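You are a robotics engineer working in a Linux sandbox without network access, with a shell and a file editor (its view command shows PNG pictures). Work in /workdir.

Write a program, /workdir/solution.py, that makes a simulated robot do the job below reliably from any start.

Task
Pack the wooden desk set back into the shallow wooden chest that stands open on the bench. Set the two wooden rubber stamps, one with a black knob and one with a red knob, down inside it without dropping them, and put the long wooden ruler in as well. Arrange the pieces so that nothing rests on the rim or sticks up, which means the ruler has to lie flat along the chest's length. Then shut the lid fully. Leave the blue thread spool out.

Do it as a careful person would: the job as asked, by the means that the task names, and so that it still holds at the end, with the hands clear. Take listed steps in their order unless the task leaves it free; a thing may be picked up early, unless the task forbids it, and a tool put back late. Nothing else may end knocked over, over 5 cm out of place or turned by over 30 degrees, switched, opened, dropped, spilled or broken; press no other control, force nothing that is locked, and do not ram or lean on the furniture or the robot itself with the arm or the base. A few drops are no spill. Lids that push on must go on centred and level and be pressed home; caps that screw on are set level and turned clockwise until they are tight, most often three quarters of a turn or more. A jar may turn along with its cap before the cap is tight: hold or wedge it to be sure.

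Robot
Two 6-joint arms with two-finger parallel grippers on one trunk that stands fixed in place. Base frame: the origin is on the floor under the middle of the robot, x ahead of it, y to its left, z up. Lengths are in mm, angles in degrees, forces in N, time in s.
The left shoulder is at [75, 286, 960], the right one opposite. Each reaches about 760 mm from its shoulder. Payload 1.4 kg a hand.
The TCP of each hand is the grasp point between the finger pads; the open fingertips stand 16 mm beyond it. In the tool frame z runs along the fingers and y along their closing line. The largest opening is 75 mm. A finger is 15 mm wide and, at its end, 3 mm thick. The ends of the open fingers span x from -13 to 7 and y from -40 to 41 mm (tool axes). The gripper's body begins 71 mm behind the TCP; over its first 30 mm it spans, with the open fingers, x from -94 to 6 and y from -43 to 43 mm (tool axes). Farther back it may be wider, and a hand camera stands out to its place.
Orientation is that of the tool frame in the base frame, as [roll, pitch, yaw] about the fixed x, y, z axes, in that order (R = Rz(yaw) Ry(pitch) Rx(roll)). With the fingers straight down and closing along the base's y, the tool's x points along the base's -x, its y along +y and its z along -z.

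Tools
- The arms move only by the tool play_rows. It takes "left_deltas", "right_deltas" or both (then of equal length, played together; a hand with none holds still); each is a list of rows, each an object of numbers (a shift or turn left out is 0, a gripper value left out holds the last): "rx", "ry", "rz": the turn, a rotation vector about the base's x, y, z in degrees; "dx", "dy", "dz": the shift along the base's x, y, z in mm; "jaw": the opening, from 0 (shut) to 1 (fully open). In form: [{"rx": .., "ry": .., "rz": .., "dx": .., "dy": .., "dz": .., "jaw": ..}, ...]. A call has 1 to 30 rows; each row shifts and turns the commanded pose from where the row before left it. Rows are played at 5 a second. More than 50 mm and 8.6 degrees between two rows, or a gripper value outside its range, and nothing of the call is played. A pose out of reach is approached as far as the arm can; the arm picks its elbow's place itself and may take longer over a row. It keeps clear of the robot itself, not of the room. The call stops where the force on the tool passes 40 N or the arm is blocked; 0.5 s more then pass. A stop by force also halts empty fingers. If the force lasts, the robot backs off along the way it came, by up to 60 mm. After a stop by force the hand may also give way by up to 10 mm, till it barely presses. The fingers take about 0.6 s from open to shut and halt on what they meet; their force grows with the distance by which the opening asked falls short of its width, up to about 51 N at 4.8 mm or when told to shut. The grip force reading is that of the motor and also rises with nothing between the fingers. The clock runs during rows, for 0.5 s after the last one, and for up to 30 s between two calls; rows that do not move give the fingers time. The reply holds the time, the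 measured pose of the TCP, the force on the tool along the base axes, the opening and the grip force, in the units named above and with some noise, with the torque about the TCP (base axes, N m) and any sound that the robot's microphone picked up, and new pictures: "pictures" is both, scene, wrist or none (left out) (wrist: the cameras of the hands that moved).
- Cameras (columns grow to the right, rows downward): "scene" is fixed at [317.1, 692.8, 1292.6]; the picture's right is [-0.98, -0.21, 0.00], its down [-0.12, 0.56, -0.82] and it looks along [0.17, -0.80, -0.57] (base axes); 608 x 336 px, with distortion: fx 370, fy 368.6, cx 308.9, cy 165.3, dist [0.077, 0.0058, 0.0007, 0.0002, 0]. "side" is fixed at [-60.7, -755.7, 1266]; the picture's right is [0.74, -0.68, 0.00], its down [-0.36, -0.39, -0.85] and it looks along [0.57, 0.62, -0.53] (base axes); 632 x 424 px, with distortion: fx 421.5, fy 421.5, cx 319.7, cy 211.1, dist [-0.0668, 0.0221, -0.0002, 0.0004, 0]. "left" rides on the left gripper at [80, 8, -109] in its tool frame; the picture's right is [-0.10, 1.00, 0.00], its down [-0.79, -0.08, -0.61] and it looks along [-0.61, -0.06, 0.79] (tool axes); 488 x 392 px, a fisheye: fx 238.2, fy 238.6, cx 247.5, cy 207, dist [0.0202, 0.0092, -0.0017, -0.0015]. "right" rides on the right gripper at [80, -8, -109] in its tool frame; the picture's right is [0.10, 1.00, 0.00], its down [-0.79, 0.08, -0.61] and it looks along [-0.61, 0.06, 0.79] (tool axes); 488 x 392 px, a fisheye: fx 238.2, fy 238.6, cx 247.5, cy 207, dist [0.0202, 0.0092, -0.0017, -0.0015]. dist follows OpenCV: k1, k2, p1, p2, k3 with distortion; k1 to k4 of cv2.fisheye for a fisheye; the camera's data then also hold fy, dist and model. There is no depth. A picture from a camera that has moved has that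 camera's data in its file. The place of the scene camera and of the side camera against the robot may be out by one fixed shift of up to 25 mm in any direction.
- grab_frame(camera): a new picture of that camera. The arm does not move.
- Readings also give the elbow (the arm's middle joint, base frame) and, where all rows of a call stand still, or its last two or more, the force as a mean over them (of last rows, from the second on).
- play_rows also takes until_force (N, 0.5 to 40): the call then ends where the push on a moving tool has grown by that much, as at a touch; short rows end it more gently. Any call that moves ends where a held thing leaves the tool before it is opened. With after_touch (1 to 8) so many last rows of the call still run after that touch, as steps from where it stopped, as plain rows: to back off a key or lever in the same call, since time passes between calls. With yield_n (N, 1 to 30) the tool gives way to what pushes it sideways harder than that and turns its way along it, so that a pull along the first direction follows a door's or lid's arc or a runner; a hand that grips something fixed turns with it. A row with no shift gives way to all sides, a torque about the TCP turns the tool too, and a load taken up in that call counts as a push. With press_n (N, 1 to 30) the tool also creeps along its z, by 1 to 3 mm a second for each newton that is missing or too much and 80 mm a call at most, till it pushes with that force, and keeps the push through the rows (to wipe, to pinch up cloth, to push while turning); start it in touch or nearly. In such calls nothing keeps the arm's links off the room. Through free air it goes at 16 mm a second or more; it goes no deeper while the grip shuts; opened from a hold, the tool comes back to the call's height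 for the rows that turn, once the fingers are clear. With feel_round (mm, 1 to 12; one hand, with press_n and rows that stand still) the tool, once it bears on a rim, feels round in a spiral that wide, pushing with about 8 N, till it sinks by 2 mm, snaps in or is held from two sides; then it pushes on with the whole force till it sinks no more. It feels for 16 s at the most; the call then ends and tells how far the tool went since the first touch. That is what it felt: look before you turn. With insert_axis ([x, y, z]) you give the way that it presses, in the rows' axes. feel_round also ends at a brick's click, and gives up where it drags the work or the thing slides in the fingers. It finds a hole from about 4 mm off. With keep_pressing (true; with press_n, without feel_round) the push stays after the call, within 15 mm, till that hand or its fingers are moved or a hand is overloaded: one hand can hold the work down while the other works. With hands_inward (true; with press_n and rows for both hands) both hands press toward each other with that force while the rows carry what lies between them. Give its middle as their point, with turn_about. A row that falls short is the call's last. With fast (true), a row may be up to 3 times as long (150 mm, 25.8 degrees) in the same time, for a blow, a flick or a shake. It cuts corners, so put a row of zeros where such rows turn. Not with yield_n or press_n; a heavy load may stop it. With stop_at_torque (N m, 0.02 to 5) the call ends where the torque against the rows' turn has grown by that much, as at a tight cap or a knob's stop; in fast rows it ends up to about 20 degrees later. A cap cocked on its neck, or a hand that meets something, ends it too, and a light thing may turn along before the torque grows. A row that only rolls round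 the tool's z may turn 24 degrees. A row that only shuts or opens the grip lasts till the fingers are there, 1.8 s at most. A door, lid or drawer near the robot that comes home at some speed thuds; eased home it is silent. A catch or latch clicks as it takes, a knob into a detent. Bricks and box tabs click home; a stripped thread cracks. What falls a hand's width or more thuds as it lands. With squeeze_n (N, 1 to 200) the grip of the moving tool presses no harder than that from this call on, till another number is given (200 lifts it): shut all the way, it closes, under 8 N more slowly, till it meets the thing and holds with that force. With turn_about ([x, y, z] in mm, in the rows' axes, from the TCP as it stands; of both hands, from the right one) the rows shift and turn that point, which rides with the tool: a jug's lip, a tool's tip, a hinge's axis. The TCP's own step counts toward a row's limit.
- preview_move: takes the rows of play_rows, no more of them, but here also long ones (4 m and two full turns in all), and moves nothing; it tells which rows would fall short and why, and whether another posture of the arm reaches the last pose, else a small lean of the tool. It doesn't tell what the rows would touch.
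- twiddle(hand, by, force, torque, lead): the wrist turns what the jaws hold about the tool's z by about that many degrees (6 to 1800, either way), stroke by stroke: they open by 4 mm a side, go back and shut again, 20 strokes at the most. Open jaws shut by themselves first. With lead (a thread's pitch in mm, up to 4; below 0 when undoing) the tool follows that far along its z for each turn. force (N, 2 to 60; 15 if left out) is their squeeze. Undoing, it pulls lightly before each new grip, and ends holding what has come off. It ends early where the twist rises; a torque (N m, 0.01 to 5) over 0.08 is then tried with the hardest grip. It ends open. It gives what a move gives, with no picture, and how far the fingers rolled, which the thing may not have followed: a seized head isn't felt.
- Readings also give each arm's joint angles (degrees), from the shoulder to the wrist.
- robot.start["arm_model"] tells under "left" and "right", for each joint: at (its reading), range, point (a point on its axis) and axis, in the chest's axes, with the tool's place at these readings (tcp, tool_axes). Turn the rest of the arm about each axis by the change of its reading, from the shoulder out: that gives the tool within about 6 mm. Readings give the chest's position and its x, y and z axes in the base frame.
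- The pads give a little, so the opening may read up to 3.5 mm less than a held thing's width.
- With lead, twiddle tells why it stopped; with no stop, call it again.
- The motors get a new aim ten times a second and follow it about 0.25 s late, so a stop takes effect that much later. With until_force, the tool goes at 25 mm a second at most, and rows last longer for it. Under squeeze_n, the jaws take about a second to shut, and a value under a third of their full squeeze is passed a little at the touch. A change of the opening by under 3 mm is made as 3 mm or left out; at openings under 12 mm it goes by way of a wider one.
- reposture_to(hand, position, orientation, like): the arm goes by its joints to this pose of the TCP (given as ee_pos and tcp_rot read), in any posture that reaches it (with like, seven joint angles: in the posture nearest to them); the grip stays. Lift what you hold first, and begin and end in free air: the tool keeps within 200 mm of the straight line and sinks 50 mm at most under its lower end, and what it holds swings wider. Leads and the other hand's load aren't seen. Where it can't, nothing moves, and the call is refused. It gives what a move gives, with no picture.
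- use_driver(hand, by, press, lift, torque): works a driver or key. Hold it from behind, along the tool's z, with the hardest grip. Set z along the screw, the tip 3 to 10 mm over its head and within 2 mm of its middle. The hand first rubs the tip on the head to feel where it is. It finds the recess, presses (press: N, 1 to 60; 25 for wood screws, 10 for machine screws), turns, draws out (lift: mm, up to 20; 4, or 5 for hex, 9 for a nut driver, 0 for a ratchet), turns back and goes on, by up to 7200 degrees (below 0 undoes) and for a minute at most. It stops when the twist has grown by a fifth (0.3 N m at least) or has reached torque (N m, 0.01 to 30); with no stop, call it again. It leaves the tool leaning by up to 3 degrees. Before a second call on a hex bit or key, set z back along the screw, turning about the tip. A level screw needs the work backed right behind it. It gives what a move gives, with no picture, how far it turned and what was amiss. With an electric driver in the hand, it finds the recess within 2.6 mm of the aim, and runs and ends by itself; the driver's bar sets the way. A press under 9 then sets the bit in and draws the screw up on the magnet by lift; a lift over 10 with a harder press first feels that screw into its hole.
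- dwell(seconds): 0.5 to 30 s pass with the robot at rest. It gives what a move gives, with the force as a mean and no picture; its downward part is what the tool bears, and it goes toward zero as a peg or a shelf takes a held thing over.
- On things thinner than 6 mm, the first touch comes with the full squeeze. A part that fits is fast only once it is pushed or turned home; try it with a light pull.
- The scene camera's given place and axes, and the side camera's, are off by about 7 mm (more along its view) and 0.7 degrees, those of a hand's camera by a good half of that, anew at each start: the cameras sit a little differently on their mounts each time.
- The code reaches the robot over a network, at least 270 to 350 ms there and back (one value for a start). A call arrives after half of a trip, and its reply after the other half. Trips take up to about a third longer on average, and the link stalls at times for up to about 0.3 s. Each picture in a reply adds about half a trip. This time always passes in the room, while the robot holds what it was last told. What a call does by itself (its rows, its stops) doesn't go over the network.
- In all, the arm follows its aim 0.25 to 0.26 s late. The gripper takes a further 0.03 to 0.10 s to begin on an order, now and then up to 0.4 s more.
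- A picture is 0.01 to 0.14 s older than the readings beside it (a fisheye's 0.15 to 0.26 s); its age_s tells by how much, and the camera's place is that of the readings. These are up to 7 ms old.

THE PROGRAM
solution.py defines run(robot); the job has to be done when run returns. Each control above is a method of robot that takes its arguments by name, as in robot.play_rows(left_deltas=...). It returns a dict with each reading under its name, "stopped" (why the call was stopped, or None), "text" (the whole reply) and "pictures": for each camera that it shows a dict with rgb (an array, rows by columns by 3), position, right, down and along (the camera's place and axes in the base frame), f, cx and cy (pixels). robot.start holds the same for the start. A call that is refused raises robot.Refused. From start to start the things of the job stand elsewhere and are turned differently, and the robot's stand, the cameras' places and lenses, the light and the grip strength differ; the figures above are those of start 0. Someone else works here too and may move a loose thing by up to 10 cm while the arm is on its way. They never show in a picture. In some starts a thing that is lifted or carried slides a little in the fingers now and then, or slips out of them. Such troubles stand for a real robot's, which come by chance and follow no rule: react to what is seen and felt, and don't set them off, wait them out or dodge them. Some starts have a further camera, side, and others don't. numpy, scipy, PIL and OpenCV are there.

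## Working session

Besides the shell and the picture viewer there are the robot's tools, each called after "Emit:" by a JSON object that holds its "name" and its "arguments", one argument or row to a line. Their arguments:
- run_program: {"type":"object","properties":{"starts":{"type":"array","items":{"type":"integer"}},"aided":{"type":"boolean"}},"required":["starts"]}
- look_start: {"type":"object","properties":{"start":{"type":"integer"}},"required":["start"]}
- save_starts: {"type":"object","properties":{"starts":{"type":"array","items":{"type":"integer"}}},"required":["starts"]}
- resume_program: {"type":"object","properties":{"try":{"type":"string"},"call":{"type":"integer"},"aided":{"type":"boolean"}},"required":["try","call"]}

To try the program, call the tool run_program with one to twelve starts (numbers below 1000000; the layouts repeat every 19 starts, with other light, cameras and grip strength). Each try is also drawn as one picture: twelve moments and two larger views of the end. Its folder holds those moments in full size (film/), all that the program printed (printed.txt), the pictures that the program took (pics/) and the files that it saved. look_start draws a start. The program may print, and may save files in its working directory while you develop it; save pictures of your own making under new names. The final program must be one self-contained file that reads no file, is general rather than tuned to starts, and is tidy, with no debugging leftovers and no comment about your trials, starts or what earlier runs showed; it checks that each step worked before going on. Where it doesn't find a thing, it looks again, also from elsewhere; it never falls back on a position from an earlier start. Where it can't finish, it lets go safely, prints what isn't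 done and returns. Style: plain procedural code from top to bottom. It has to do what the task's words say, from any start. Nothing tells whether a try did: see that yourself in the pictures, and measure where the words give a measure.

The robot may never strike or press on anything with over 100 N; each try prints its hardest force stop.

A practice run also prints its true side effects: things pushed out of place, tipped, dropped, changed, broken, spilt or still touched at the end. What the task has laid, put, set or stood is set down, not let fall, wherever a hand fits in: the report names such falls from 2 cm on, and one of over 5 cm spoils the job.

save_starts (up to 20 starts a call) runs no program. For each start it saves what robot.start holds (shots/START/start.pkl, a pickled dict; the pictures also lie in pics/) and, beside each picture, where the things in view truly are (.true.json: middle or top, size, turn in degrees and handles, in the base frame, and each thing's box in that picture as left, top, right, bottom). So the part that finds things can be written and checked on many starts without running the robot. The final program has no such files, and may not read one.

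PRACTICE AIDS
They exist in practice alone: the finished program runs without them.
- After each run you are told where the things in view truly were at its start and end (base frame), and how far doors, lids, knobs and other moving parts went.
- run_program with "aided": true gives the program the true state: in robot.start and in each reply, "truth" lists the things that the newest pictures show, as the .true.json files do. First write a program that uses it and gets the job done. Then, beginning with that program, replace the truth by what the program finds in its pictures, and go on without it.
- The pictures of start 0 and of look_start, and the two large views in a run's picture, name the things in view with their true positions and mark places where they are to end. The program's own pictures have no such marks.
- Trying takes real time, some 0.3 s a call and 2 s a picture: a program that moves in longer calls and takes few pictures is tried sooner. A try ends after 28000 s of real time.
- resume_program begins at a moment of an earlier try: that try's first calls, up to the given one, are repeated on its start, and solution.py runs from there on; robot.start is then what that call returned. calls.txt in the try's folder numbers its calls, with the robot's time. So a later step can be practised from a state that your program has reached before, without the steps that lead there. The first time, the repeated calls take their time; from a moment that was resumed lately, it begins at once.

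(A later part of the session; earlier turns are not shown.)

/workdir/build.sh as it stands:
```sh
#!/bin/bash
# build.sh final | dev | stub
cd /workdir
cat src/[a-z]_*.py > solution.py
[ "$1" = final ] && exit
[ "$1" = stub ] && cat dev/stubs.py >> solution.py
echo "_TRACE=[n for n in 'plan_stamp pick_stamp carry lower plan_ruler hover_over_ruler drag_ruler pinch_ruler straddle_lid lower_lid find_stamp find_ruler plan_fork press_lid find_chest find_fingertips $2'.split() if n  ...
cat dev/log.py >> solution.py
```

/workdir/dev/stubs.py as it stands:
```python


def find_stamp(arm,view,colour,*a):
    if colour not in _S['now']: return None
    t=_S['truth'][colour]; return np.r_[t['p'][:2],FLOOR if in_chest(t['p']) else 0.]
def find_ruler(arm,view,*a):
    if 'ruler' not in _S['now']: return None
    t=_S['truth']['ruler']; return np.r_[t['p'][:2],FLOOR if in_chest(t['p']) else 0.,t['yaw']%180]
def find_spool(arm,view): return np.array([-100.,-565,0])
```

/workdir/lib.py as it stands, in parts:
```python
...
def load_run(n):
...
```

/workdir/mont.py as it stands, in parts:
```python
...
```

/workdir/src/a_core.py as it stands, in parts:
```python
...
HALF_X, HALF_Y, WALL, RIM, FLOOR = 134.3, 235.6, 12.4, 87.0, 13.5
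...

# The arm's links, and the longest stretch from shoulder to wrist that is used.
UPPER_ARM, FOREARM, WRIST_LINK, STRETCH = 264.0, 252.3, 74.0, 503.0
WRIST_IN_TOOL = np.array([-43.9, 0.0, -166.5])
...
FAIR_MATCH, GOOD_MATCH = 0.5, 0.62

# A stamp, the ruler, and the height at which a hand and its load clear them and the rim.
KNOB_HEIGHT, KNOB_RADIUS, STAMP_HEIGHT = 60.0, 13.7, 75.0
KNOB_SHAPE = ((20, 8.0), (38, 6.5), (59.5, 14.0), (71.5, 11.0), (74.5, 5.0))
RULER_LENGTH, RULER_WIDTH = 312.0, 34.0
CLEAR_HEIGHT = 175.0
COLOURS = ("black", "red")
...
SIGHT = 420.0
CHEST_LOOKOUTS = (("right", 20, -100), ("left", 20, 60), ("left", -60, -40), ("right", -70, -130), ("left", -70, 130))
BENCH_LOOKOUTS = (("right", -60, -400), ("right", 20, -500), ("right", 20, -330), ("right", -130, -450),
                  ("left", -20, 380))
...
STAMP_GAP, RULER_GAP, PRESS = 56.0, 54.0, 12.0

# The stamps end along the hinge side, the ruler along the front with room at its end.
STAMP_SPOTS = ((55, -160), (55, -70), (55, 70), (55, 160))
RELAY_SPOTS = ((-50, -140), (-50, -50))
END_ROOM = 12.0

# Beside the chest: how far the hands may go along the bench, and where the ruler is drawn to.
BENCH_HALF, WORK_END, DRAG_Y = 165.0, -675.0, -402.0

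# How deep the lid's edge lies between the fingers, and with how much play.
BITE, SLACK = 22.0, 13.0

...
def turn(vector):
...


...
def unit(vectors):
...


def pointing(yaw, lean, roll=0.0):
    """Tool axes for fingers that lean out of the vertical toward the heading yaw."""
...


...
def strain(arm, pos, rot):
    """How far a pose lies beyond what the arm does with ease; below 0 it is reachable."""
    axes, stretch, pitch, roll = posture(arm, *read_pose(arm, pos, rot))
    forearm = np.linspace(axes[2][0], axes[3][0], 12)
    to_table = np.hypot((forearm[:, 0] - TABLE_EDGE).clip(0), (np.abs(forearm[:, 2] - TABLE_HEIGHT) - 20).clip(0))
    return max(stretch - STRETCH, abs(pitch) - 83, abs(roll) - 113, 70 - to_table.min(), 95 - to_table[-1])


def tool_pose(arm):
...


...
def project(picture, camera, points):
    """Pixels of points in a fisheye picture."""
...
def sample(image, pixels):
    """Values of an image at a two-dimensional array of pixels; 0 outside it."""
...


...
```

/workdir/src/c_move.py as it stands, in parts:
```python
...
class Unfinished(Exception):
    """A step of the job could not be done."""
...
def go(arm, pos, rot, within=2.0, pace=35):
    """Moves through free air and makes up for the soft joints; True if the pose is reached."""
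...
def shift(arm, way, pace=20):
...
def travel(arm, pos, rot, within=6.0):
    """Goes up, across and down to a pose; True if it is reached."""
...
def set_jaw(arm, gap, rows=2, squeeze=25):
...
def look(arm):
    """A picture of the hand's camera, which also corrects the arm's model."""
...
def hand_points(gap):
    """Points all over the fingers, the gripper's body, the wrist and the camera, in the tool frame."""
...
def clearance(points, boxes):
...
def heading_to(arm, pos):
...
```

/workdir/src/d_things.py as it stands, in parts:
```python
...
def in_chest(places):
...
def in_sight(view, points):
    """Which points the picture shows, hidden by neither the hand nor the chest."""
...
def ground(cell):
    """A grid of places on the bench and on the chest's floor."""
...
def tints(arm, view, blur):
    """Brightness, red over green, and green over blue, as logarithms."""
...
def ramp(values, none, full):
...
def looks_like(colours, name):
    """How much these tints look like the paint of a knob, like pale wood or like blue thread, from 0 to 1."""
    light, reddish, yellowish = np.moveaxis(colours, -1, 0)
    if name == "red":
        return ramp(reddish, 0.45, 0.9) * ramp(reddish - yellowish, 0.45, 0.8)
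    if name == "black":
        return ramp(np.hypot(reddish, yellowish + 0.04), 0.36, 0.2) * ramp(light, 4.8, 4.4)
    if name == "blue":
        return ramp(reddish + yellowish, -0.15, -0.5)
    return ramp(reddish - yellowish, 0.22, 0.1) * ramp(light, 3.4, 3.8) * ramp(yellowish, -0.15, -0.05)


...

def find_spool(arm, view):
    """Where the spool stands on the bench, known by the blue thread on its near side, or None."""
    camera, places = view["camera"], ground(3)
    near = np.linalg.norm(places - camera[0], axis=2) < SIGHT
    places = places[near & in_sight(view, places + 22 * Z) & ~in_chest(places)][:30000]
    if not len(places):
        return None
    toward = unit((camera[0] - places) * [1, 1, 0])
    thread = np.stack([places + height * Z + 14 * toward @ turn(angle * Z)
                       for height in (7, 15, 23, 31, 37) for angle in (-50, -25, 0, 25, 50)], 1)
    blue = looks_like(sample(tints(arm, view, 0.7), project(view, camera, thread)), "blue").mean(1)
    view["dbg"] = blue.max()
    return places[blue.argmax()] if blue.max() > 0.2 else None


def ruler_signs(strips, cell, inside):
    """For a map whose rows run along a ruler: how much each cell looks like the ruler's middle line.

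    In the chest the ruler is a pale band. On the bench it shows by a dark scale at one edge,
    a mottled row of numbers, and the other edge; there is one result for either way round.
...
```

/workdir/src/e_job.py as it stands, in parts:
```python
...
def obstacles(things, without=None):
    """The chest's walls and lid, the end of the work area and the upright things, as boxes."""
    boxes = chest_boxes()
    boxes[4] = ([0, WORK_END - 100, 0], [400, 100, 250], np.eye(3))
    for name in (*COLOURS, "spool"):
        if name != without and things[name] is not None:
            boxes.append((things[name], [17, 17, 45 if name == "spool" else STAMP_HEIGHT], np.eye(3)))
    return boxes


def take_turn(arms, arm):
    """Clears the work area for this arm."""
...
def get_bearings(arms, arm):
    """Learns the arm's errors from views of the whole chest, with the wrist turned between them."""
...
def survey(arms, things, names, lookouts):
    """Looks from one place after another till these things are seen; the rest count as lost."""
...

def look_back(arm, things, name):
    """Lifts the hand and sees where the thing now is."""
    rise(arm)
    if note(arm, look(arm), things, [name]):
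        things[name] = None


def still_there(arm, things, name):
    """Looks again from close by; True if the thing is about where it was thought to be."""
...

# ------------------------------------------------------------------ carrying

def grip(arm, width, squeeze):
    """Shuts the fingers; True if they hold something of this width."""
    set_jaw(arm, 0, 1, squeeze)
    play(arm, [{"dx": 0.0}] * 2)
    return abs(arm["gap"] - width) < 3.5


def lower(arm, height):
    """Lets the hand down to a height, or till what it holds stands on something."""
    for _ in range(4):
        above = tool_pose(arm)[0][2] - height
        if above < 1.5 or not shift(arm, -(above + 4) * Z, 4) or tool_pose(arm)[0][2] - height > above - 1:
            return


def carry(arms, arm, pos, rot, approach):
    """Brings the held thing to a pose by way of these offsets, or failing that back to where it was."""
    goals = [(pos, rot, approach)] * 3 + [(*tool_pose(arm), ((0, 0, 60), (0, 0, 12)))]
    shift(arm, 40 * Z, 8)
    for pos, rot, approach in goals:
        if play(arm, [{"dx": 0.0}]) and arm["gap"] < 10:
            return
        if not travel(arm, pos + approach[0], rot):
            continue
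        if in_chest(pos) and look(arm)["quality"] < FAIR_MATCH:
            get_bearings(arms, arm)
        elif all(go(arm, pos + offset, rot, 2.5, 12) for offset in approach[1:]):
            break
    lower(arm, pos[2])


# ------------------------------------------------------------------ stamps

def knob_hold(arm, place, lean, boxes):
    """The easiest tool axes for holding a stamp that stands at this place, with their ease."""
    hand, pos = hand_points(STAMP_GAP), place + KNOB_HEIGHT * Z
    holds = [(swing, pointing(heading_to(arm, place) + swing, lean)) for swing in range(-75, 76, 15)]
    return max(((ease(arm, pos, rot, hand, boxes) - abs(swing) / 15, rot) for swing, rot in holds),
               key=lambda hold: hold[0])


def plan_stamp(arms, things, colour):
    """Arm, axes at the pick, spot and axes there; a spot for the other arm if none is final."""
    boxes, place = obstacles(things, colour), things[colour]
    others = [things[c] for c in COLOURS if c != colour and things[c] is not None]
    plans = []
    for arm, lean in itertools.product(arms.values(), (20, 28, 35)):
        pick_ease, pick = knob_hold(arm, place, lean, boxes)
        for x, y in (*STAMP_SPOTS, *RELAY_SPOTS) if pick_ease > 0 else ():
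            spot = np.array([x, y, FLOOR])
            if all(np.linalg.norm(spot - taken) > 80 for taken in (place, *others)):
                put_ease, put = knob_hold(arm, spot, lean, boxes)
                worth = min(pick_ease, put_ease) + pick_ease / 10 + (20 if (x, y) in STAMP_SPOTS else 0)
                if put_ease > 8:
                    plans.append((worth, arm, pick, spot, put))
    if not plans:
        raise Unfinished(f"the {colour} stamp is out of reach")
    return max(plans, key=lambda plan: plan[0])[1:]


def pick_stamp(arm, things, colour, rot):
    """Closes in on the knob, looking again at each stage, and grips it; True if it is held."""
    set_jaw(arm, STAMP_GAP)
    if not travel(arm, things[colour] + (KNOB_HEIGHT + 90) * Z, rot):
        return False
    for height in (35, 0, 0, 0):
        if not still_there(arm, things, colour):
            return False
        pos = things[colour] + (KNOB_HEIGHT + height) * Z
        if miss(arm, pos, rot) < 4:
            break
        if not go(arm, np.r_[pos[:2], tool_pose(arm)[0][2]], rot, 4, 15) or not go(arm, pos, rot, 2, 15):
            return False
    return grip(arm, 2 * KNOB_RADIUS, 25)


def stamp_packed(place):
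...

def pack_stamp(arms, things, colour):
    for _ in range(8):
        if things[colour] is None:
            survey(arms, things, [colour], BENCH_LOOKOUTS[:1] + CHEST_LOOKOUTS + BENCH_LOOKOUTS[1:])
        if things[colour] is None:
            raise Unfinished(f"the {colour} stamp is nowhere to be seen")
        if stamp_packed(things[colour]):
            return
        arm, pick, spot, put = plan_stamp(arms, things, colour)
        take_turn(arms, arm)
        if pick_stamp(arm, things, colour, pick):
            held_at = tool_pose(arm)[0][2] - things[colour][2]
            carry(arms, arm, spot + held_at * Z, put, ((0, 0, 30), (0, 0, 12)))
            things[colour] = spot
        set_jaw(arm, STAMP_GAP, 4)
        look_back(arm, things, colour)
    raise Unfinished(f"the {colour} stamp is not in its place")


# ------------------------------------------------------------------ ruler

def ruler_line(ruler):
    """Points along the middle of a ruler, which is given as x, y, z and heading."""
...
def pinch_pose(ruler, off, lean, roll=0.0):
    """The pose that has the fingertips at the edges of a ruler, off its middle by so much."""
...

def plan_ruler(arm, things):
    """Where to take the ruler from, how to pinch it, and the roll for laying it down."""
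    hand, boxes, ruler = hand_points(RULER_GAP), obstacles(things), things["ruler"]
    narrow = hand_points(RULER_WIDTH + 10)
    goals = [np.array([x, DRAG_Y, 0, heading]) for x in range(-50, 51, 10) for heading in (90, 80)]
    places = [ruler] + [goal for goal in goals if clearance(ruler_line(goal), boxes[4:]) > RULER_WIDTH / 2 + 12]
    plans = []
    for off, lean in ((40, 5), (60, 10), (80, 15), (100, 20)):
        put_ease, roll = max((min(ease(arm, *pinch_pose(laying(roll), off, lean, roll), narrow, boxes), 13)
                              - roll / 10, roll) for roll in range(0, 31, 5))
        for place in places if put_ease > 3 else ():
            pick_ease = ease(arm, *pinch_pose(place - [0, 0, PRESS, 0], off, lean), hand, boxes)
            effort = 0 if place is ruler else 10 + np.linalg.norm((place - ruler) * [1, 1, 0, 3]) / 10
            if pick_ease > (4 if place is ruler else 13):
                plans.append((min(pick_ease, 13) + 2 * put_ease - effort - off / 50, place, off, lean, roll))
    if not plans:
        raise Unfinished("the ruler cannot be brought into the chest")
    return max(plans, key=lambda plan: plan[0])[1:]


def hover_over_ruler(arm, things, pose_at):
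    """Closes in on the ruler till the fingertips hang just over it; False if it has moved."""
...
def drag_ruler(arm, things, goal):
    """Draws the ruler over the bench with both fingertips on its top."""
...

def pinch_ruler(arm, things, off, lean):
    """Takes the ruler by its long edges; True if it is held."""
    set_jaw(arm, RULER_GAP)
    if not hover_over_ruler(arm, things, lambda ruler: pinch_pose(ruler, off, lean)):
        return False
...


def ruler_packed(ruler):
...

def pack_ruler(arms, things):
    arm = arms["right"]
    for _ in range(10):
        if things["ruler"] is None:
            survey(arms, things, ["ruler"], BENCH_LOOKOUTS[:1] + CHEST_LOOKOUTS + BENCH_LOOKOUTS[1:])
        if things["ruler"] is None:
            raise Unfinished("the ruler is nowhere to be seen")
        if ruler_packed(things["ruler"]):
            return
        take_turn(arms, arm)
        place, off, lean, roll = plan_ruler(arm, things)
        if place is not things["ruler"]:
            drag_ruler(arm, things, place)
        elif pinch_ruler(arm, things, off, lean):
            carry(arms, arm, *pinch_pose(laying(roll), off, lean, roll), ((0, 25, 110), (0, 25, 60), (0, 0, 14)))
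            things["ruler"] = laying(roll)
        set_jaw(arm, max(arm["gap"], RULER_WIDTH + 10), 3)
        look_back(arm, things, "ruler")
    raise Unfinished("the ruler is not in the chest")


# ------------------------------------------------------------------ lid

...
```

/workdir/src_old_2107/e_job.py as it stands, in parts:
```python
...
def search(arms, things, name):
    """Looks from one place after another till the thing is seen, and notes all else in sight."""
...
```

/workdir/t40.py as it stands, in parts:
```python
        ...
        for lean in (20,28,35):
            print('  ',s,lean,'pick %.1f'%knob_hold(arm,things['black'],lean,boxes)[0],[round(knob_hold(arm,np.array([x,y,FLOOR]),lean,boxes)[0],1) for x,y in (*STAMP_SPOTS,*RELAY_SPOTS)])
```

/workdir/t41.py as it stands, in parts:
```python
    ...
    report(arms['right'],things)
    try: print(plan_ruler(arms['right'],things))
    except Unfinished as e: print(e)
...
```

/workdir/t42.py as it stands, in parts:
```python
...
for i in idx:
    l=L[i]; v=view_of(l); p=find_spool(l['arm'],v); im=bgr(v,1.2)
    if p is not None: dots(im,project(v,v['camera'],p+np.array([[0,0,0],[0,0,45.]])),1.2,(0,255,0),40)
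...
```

```bash
cd /workdir && python3 - <<'E'
import re
def sub(path,old,new):
    s=open(path).read(); assert s.count(old)==1,(path,old,s.count(old)); open(path,'w').write(s.replace(old,new))
def fn(path,name,new):
    s=open(path).read(); m=re.search(r'^def %s\(.*?(?=^\n\n(?:def |# ---|class )|\Z)'%name,s,re.S|re.M); assert m,name
    open(path,'w').write(s[:m.start()]+new.lstrip('\n')+s[m.end():])
open('ed.py','w').write('''import re
def sub(path,old,new):
    s=open(path).read(); assert s.count(old)==1,(path,old,s.count(old)); open(path,'w').write(s.replace(old,new))
def fn(path,name,new):
    s=open(path).read(); m=re.search(r'^def %s\\(.*?(?=^\\n\\n(?:def |# ---|class )|\\Z)'%name,s,re.S|re.M); assert m,name
    open(path,'w').write(s[:m.start()]+new.lstrip('\\n')+s[m.end():])
A,B,C,D,E=('src/'+n+'.py' for n in('a_core','b_find','c_move','d_things','e_job'))
''')
from ed import *
sub(A,'''# The arm's links, and the longest stretch from shoulder to wrist that is used.
UPPER_ARM, FOREARM, WRIST_LINK, STRETCH = 264.0, 252.3, 74.0, 503.0''','''# The arm's links, an easy stretch from shoulder to wrist, and how far beyond that the arm can go.
UPPER_ARM, FOREARM, WRIST_LINK, STRETCH, OVERSTRETCH = 264.0, 252.3, 74.0, 503.0, 12.0''')
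sub(A,'''    return max(stretch - STRETCH, abs(pitch) - 83, abs(roll) - 113, 70 - to_table.min(), 95 - to_table[-1])''',
'''    return max(stretch - STRETCH, 2.4 * (abs(pitch) - 83), 2.4 * (abs(roll) - 113),
               70 - to_table.min(), 95 - to_table[-1])''')
sub(A,'''# The stamps end along the hinge side, the ruler along the front with room at its end.
STAMP_SPOTS = ((55, -160), (55, -70), (55, 70), (55, 160))
RELAY_SPOTS = ((-50, -140), (-50, -50))
END_ROOM = 12.0
''','''# The stamps end along the hinge side, the ruler along the front with room at its end.
# On a relay spot one hand leaves a stamp for the other.
STAMP_SPOTS = ((55, -160), (55, -70), (55, 70), (55, 160))
RELAY_SPOTS = ((-60, -160), (-60, -135), (-45, -110), (-45, -70))
END_ROOM = 12.0

# Leans of the fingers on a knob, and holds on the ruler as distance from its middle and lean.
STAMP_LEANS = (20, 28, 35, 42)
RULER_HOLDS = ((40, 5), (60, 10), (80, 15), (100, 20), (100, 25), (100, 30))
''')
sub(A,'''RULER_LENGTH, RULER_WIDTH = 312.0, 34.0
''','''RULER_LENGTH, RULER_WIDTH, SPOOL_HEIGHT = 312.0, 34.0, 44.0
''')
sub(A,"# A stamp, the ruler, and the height","# A stamp, the ruler, the spool, and the height")
fn(C,'ease','''
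def risk(arm, pos, rot, hand, boxes, allowance=0.0):
    """Grows as the hand's room or the arm's reach to spare at a pose runs out; infinite without either."""
    spare = OVERSTRETCH - strain(arm, pos, rot) - allowance
    room = min(spare, clearance(pos + hand @ rot.T, boxes), 25) if spare > 1 else 0
    return 100 / room if room > 1 else np.inf
''')
fn(D,'find_spool','''
def find_spool(arm, view):
    """Where the spool stands on the bench, known by its pale top and the blue thread below, or None."""
    camera, places = view["camera"], ground(3)
    near = (np.linalg.norm(places - camera[0], axis=2) < SIGHT) & (unit(places - camera[0])[..., 2] < -0.5)
    places = places[near & in_sight(view, places + SPOOL_HEIGHT / 2 * Z) & ~in_chest(places)][:30000]
    if not len(places):
        return None
    toward = unit((camera[0] - places) * [1, 1, 0])
    thread = np.stack([places + height * Z + 14 * toward @ turn(angle * Z)
                       for height in (7, 14, 21, 28) for angle in (-50, -25, 0, 25, 50)], 1)
    top = places[:, None] + [SPOOL_HEIGHT * Z + 10 * turn(angle * Z) @ X for angle in range(0, 360, 45)]
    colours = tints(arm, view, 0.7)
    blue, pale = (looks_like(sample(colours, project(view, camera, points)), name).mean(1)
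                  for points, name in ((thread, "blue"), (top, "pale")))
    likeness = blue * pale ** 2
    view["dbg"] = likeness.max()
    return places[likeness.argmax()] if likeness.max() > 0.25 else None
''')
sub(D,'ramp(reddish + yellowish, -0.15, -0.5)','ramp(reddish + yellowish, -0.3, -0.6)')
sub(E,'45 if name == "spool"','SPOOL_HEIGHT if name == "spool"')
fn(E,'lower','''
def lower(arm, height):
    """Lets the hand down to a height; it stops sooner where the load stands and turns the soft arm aside."""
    for _ in range(3):
        before = tool_pose(arm)[0]
        arrived = shift(arm, (height - 2 - before[2]) * Z, 4)
        after = tool_pose(arm)[0]
        if not arrived or after[2] < height + 4 or np.linalg.norm((after - before)[:2]) > 4:
            return
''')
fn(E,'carry','''
def carry(arms, arm, pos, rot, approach):
    """Brings the held thing to a pose by way of these offsets, or failing that back to where it was."""
    width = arm["gap"]
    goals = [(pos, rot, approach)] * 3 + [(*tool_pose(arm), ((0, 0, 60), (0, 0, 12)))]
    shift(arm, 40 * Z, 8)
    for pos, rot, approach in goals:
        if arm["gap"] < width - 8:
            return
        if not travel(arm, pos + approach[0], rot):
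            continue
        if in_chest(pos) and look(arm)["quality"] < FAIR_MATCH:
            get_bearings(arms, arm)
        elif all(go(arm, pos + offset, rot, 3, 12) for offset in approach[1:]):
            break
    lower(arm, pos[2])
''')
fn(E,'knob_hold','''
def knob_hold(arm, place, lean, boxes):
    """The risk and tool axes of the safest hold with this lean on a stamp that stands at this place."""
    hand, pos, heading = hand_points(STAMP_GAP), place + KNOB_HEIGHT * Z, heading_to(arm, place)
    holds = [(swing, pointing(heading + swing, lean)) for swing in range(-75, 76, 15)]
    return min(((risk(arm, pos, rot, hand, boxes) + abs(swing) / 75 + lean / 30, rot) for swing, rot in holds),
               key=lambda hold: hold[0])
''')
fn(E,'plan_stamp','''
def plan_stamp(arms, things, colour):
    """The safest arm, axes at the pick, spot and axes there, or None. The spot may be a relay."""
    boxes, place = obstacles(things, colour), things[colour]
    taken = [things[c] for c in COLOURS if things[c] is not None]
    plans = []
    for arm, other in itertools.permutations(arms.values()):
        picks = {lean: knob_hold(arm, place, lean, boxes) for lean in STAMP_LEANS}
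        leans = [lean for lean in STAMP_LEANS if picks[lean][0] < np.inf]
        for x, y in (*STAMP_SPOTS, *RELAY_SPOTS):
            spot = np.array([x, y, FLOOR])
            if not leans or any(np.linalg.norm(spot - stamp) < 80 for stamp in taken):
                continue
            onward = 0 if stamp_packed(spot) else 2 + min(knob_hold(other, spot, k, boxes)[0] for k in STAMP_LEANS)
            for lean in leans:
                put_risk, put = knob_hold(arm, spot, lean, boxes)
                plans.append((picks[lean][0] + put_risk + onward, arm, picks[lean][1], spot, put))
    return safest(plans)
''')
sub(E,'''# ------------------------------------------------------------------ carrying
''','''# ------------------------------------------------------------------ carrying

def safest(plans):
    """Of plans that each begin with their risk, the rest of the safest one; None if none can be done."""
    best = min(plans, key=lambda plan: plan[0], default=(np.inf,))
    return best[1:] if best[0] < np.inf else None

''')
fn(E,'pick_stamp','''
def pick_stamp(arm, things, colour, rot):
    """Closes in on the knob, looking again at each stage, and grips it; True if it is held."""
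    set_jaw(arm, STAMP_GAP)
    if not travel(arm, things[colour] + (KNOB_HEIGHT + 90) * Z, rot):
        return False
    for height in (35, 0):
        if not still_there(arm, things, colour):
            return False
        pos = things[colour] + (KNOB_HEIGHT + height) * Z
        if not go(arm, np.r_[pos[:2], tool_pose(arm)[0][2]], rot, 4, 15) or not go(arm, pos, rot, 2.5, 15):
            return False
    if still_there(arm, things, colour):
        go(arm, things[colour] + KNOB_HEIGHT * Z, rot, 4, 15)
    return grip(arm, 2 * KNOB_RADIUS, 25)
''')
fn(E,'pack_stamp','''
def pack_stamp(arms, things, colour):
    for _ in range(8):
        locate(arms, things, colour)
        if stamp_packed(things[colour]):
            return
        plan = plan_stamp(arms, things, colour)
        if plan is None:
            things.update({colour: None, "spool": None})
            continue
        arm, pick, spot, put = plan
        take_turn(arms, arm)
        if pick_stamp(arm, things, colour, pick):
            held_at = tool_pose(arm)[0][2] - things[colour][2]
            carry(arms, arm, spot + held_at * Z, put, ((0, 0, 30), (0, 0, 12)))
            things[colour] = spot
        set_jaw(arm, STAMP_GAP, 4)
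        look_back(arm, things, colour)
    raise Unfinished(f"the {colour} stamp could not be set in its place")
''')
sub(E,'''def look_back(''','''def locate(arms, things, name):
    """Searches the bench and the chest for a thing whose place is not known."""
    if things[name] is None:
        survey(arms, things, [name], BENCH_LOOKOUTS[:1] + CHEST_LOOKOUTS + BENCH_LOOKOUTS[1:])
    if things[name] is None:
        raise Unfinished(f"the {name}{' stamp' * (name in COLOURS)} is nowhere to be seen")


def look_back(''')
fn(E,'laying','''
def laying(x, roll):
    """Where the ruler is let go, at this x, when the hand is rolled toward the robot by so much."""
    return np.array([x, WALL - HALF_Y + END_ROOM + RULER_LENGTH / 2,
                     FLOOR + 3 + RULER_WIDTH / 2 * np.sin(np.radians(roll)), 90])
''')
fn(E,'plan_ruler','''
def plan_ruler(arm, things):
    """The safest place to take the ruler from, the hold on it, and x and roll for laying it, or None."""
    hand, narrow = hand_points(RULER_GAP), hand_points(RULER_WIDTH + 10)
    boxes, ruler = obstacles(things), things["ruler"]
    places = [(0, 0, ruler)]
    for x, heading in itertools.product(range(-70, 51, 10), (90, 82)):
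        goal = np.array([x, DRAG_Y, 0, heading])
        room = clearance(ruler_line(goal), boxes[4:]) - RULER_WIDTH / 2
        if room > 1:
            places.append((2 + 30 / room + np.linalg.norm((goal - ruler) * [1, 1, 0, 6]) / 40, 6, goal))
    plans = []
    for hold in RULER_HOLDS:
        put_risk, x, roll = min((risk(arm, *pinch_pose(laying(x, roll), *hold, roll), narrow, boxes) + roll / 15 + x / 50,
                                 x, roll) for x in range(-60, -15, 4) for roll in range(0, 31, 5))
        for effort, allowance, place in places:
            pose = pinch_pose(place - [0, 0, PRESS / 2, 0], *hold)
            pick_risk = risk(arm, *pose, hand, boxes, allowance)
            plans.append((pick_risk + put_risk + effort + hold[0] / 100, place, hold, x, roll))
    return safest(plans)
''')
sub(E,'''def pinch_ruler(arm, things, off, lean):''','''def pinch_ruler(arm, things, hold):''')
sub(E,'''lambda ruler: pinch_pose(ruler, off, lean)''','''lambda ruler: pinch_pose(ruler, *hold)''')
fn(E,'pack_ruler','''
def pack_ruler(arms, things):
    arm = arms["right"]
    for _ in range(10):
        locate(arms, things, "ruler")
        if ruler_packed(things["ruler"]):
            return
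        plan = plan_ruler(arm, things)
        if plan is None:
            things.update(ruler=None, spool=None)
            continue
        place, hold, x, roll = plan
        take_turn(arms, arm)
        if place is not things["ruler"]:
            drag_ruler(arm, things, place)
        elif pinch_ruler(arm, things, hold):
            carry(arms, arm, *pinch_pose(laying(x, roll), *hold, roll), ((0, 25, 110), (0, 25, 60), (0, 0, 14)))
            things["ruler"] = laying(x, roll)
        set_jaw(arm, max(arm["gap"], RULER_WIDTH + 10), 3)
        look_back(arm, things, "ruler")
    raise Unfinished("the ruler could not be laid in the chest")
''')
E
cat > t48.py <<'E'
from lib import *
from multiprocessing import Pool
import copy
def pool_arms():
    out=[]
    for run in sorted(glob.glob('/workdir/runs/01[234]_*')):
        D=load_run(run); arms={}
        for l in D['looks'][:7]: arms[l['arm']['side']]=l['arm']
        out.append((run[-8:],D['c'],arms))
    return out
def moved(c,arms,cx,cy):
    A={k:copy.deepcopy(arms[k]) for k in('left','right')}
    for a in A.values(): a['errors'][6:8]+=c[:2]-[cx,cy]
    return A
def sim(arms,things):
    s=''; t0=time.process_time()
    for colour in COLOURS:
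        for _ in range(4):
            if stamp_packed(things[colour]): break
            p=plan_stamp(arms,things,colour)
            if p is None: return s+' FAIL '+colour
            arm,pick,spot,put=p; b=obstacles(things,colour); h=hand_points(STAMP_GAP)
            s+=' %s%s(%d,%d)l%d[%d,%d]'%(colour[0],arm['side'][0].upper(),*spot[:2],round(np.degrees(np.arccos(-pick[2,2]))),100/risk(arm,things[colour]+60*Z,pick,h,b),100/risk(arm,spot+60*Z,put,h,b)); things[colour]=spot
    arm=arms['right']
    for _ in range(3):
        p=plan_ruler(arm,things)
        if p is None: return s+' FAIL ruler'
        place,hold,x,roll=p
        if place is things['ruler']: break
        s+=' drag(%d,h%d)'%(place[0],place[3]); things['ruler']=place.astype(float)
    b=obstacles(things)
    s+=' %s x%d r%d [%d,%d]'%(hold,x,roll,100/risk(arm,*pinch_pose(place-[0,0,6,0],*hold),hand_points(54),b),100/risk(arm,*pinch_pose(laying(x,roll),*hold,roll),hand_points(44),b))
    return s+' %.0fs'%(time.process_time()-t0)
def std(): return dict(black=np.array([-100.,-326,0]),red=np.array([-100.,-446,0]),spool=np.array([-100.,-565,0]),ruler=np.array([0,-426,0,90.]))
def f(a):
    (name,c,arms),(cx,cy)=a
    A=moved(c,arms,cx,cy)
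    return '%s %d,%d j4 %.1f/%.1f'%(name[-3:],cx,cy,A['right']['errors'][3],A['left']['errors'][3])+sim(A,std())
if __name__=='__main__':
    P_=sorted(pool_arms(),key=lambda r:r[2]['right']['errors'][3])
    print([round(float(r[2]['right']['errors'][3]),1) for r in P_])
    jobs=[(r,l) for l in((540,185),(540,85),(490,85),(440,85),(440,-15)) for r in (P_[0],P_[1],P_[2],P_[10],P_[-1])]
    with Pool(2) as P:
        for s in P.map(f,jobs): print(s)
E
time python3 t48.py; grep -h -A12 '"thread spool"' shots/0/pics/*right*.true.json | head -30
```

```text
[-6.6, -1.5, -1.1, -1.0, -0.8, -0.7, -0.6, -0.4, -0.1, 0.2, 0.2, 0.2, 0.9, 1.1, 2.4, 2.5, 2.5, 2.9, 3.5, 3.7, 4.8, 5.3]
106 540,185 j4 -6.6/1.8 bL(55,-70)l42[19,25] rR(-60,-135)l42[25,17] rL(55,70)l28[25,25] drag(-40,h82) (100, 25) x-24 r30 [10,4] 3s
108 540,185 j4 -1.5/0.4 bL(55,-70)l42[17,25] rR(-60,-135)l35[25,22] rL(55,70)l28[25,25] drag(-50,h90) (100, 20) x-24 r25 [19,12] 4s
107 540,185 j4 -1.1/2.5 bL(55,-70)l42[18,25] rR(-60,-135)l35[25,25] rL(55,70)l28[25,25] drag(-50,h90) (100, 20) x-24 r25 [19,12] 4s
102 540,185 j4 0.2/-2.6 bR(-60,-135)l28[25,20] bL(55,70)l35[25,25] rR(-60,-135)l28[25,20] rL(55,160)l35[25,22] drag(-40,h90) (100, 20) x-20 r25 [19,16] 4s
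104 540,185 j4 5.3/-2.5 bR(-60,-135)l28[25,25] bL(55,70)l35[25,25] rR(-60,-135)l28[25,25] rL(55,160)l35[25,22] drag(-20,h90) (100, 20) x-24 r20 [20,20] 4s
106 540,85 j4 -6.6/1.8 bR(-45,-110)l35[25,25] bL(55,70)l35[25,25] rR(-45,-110)l35[25,25] rL(55,160)l28[24,22] drag(-60,h90) (60, 10) x-20 r30 [11,8] 3s
108 540,85 j4 -1.5/0.4 bR(55,-160)l42[25,14] rR(-60,-135)l20[25,25] rL(55,70)l35[25,25] drag(-50,h90) (60, 10) x-28 r20 [23,15] 3s
107 540,85 j4 -1.1/2.5 bR(55,-160)l42[25,14] rR(-45,-110)l28[25,25] rL(55,160)l28[25,22] drag(-50,h90) (60, 10) x-28 r20 [25,17] 3s
102 540,85 j4 0.2/-2.6 bR(55,-160)l42[25,14] rR(-45,-110)l20[25,25] rL(55,160)l35[25,22] drag(-50,h90) (80, 15) x-36 r10 [20,20] 3s
104 540,85 j4 5.3/-2.5 bR(55,-160)l35[25,16] rR(-45,-110)l20[25,25] rL(55,70)l35[25,22] drag(-40,h90) (80, 15) x-44 r5 [25,22] 3s
106 490,85 j4 -6.6/1.8 bR(55,-160)l35[25,15] rR(-45,-110)l20[25,25] rL(55,70)l28[25,25] drag(-40,h90) (80, 15) x-48 r5 [25,19] 3s
108 490,85 j4 -1.5/0.4 bR(55,-70)l42[25,23] rR(55,-160)l35[25,21] (60, 10) x-36 r10 [19,24] 2s
107 490,85 j4 -1.1/2.5 bR(55,-70)l42[25,25] rR(55,-160)l35[25,22] (60, 10) x-44 r5 [21,22] 2s
102 490,85 j4 0.2/-2.6 bR(55,-70)l42[25,25] rR(55,-160)l28[25,21] (60, 10) x-40 r5 [24,25] 2s
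104 490,85 j4 5.3/-2.5 bR(55,-70)l35[25,25] rR(55,-160)l35[25,25] (60, 10) x-48 r0 [25,25] 2s
106 440,85 j4 -6.6/1.8 bR(55,-70)l42[25,25] rR(55,-160)l35[25,25] (60, 10) x-52 r0 [25,22] 2s
108 440,85 j4 -1.5/0.4 bR(55,-70)l35[25,25] rR(55,-160)l28[25,24] (60, 10) x-48 r0 [25,25] 3s
107 440,85 j4 -1.1/2.5 bR(55,-70)l35[25,25] rR(55,-160)l20[25,23] (60, 10) x-48 r0 [25,25] 2s
102 440,85 j4 0.2/-2.6 bR(55,-160)l20[25,24] rR(55,-70)l28[25,23] (40, 5) x-48 r0 [25,25] 2s
104 440,85 j4 5.3/-2.5 bR(55,-160)l20[25,24] rR(55,-70)l28[25,25] (40, 5) x-48 r0 [25,25] 2s
106 440,-15 j4 -6.6/1.8 bR(55,-70)l28[25,25] rR(55,-160)l28[25,22] (40, 5) x-48 r0 [19,25] 2s
108 440,-15 j4 -1.5/0.4 bR(55,-70)l28[25,25] rR(55,-160)l20[25,24] (40, 5) x-48 r0 [19,25] 2s
107 440,-15 j4 -1.1/2.5 bR(55,-70)l28[25,25] rR(55,-160)l20[25,24] (40, 5) x-48 r0 [14,25] 2s
102 440,-15 j4 0.2/-2.6 bR(55,-70)l28[25,25] rR(55,70)l35[25,25] (40, 5) x-48 r0 [25,25] 2s
104 440,-15 j4 5.3/-2.5 bR(55,-70)l28[25,25] rR(55,70)l35[25,25] drag(20,h82) (40, 5) x-48 r0 [25,25] 3s
real	0m38.075s
user	1m13.602s
sys	0m0.270s
```

```bash
cd /workdir && cat > t49.py <<'E'
from t48 import *
def g(seed):
    rng=np.random.default_rng(seed); P_=pool_arms_; name,c,arms=P_[rng.integers(len(P_))]
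    cx,cy=[(540,85),(540,185),(440,85),(440,35),(440,-15),(490,85)][rng.choice(6,p=np.array([6,6,4,1,1,1])/19)]
    while True:
        th=std(); n=rng.choice(['black','red','ruler','ruler','spool']); a=rng.uniform(0,6.28); d=rng.uniform(40,100)
        th[n][:2]+=d*np.array([np.cos(a),np.sin(a)])
        if n=='ruler': th[n][3]+=rng.uniform(-15,15)
        line=ruler_line(th['ruler']); pts=[th[k] for k in('black','red','spool')]
        ok=all(np.linalg.norm(line[:,:2]-p[:2],axis=1).min()>40 for p in pts) and all(np.linalg.norm(p-q)>55 for p,q in itertools.combinations(pts,2))
        ok&=line[:,1].max()<-240 and line[:,1].min()>-650 and all(-150<p[0] and -640<p[1]<-270 for p in pts)
        if ok: break
    return '%s %d,%d %s->%s'%(name[-3:],cx,cy,n,th[n].round())+sim(moved(c,arms,cx,cy),th)
pool_arms_=pool_arms()
if __name__=='__main__':
    with Pool(2) as P:
        R=P.map(g,range(int(sys.argv[1])))
    import re
    for s in R:
        if 'FAIL' in s or min(int(x) for m in re.findall(r'\[(\d+),(\d+)\]',s) for x in m)<9: print(s)
    print(sum('FAIL' in s for s in R),'of',len(R))
E
time python3 t49.py 120; python3 - <<'E'
import json,glob
for f in glob.glob('/workdir/shots/0/pics/*.true.json')[:1]:
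    d=json.load(open(f)); d=d if isinstance(d,list) else d.get('things',d.get('truth'))
    for t in d: print({k:v for k,v in t.items() if k in('name','size','centre')})
E
```

```text
106 540,185 ruler->[  64. -491.    0.   76.] bL(55,-70)l42[19,25] rR(-60,-135)l42[25,17] rL(55,70)l28[25,25] drag(-40,h82) (100, 25) x-24 r30 [10,4] 4s
106 540,85 black->[ -89. -372.    0.] bR(-60,-135)l28[25,24] bL(55,70)l35[25,25] rR(-45,-110)l35[25,25] rL(55,160)l28[24,22] drag(-60,h90) (60, 10) x-20 r30 [11,8] 4s
106 540,85 ruler->[  90. -415.    0.   93.] bR(-45,-110)l35[25,25] bL(55,70)l35[25,25] rR(-45,-110)l35[25,25] rL(55,160)l28[24,22] drag(-60,h90) (60, 10) x-20 r30 [11,8] 4s
106 540,185 spool->[ -46. -541.    0.] bL(55,-70)l42[19,25] rR(-60,-135)l42[25,17] rL(55,70)l28[25,25] FAIL ruler
107 540,85 spool->[ -51. -518.    0.] bR(55,-160)l42[25,14] rR(-45,-110)l28[25,25] rL(55,160)l28[25,22] FAIL ruler
2 of 120
{'name': 'rubber stamp', 'centre': [440.0, -240.0, 492.0], 'size': [64.0, 30.0, 75.0]}
{'name': 'silverware chest', 'size': [420.0, 220.0]}
{'name': 'rubber stamp', 'centre': [440.0, -360.0, 492.0], 'size': [64.0, 30.0, 75.0]}
{'name': 'ruler', 'centre': [540.0, -340.0, 456.0], 'size': [312.0, 34.0, 3.0]}
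{'name': 'silverware chest lid', 'centre': [693.0, 85.0, 681.0]}
real	3m19.340s
user	6m35.868s
sys	0m0.226s
```

```bash
cd /workdir && ./build.sh dev && python3 -m py_compile solution.py && grep -n "ease(" solution.py
```

```text
(no output)
```

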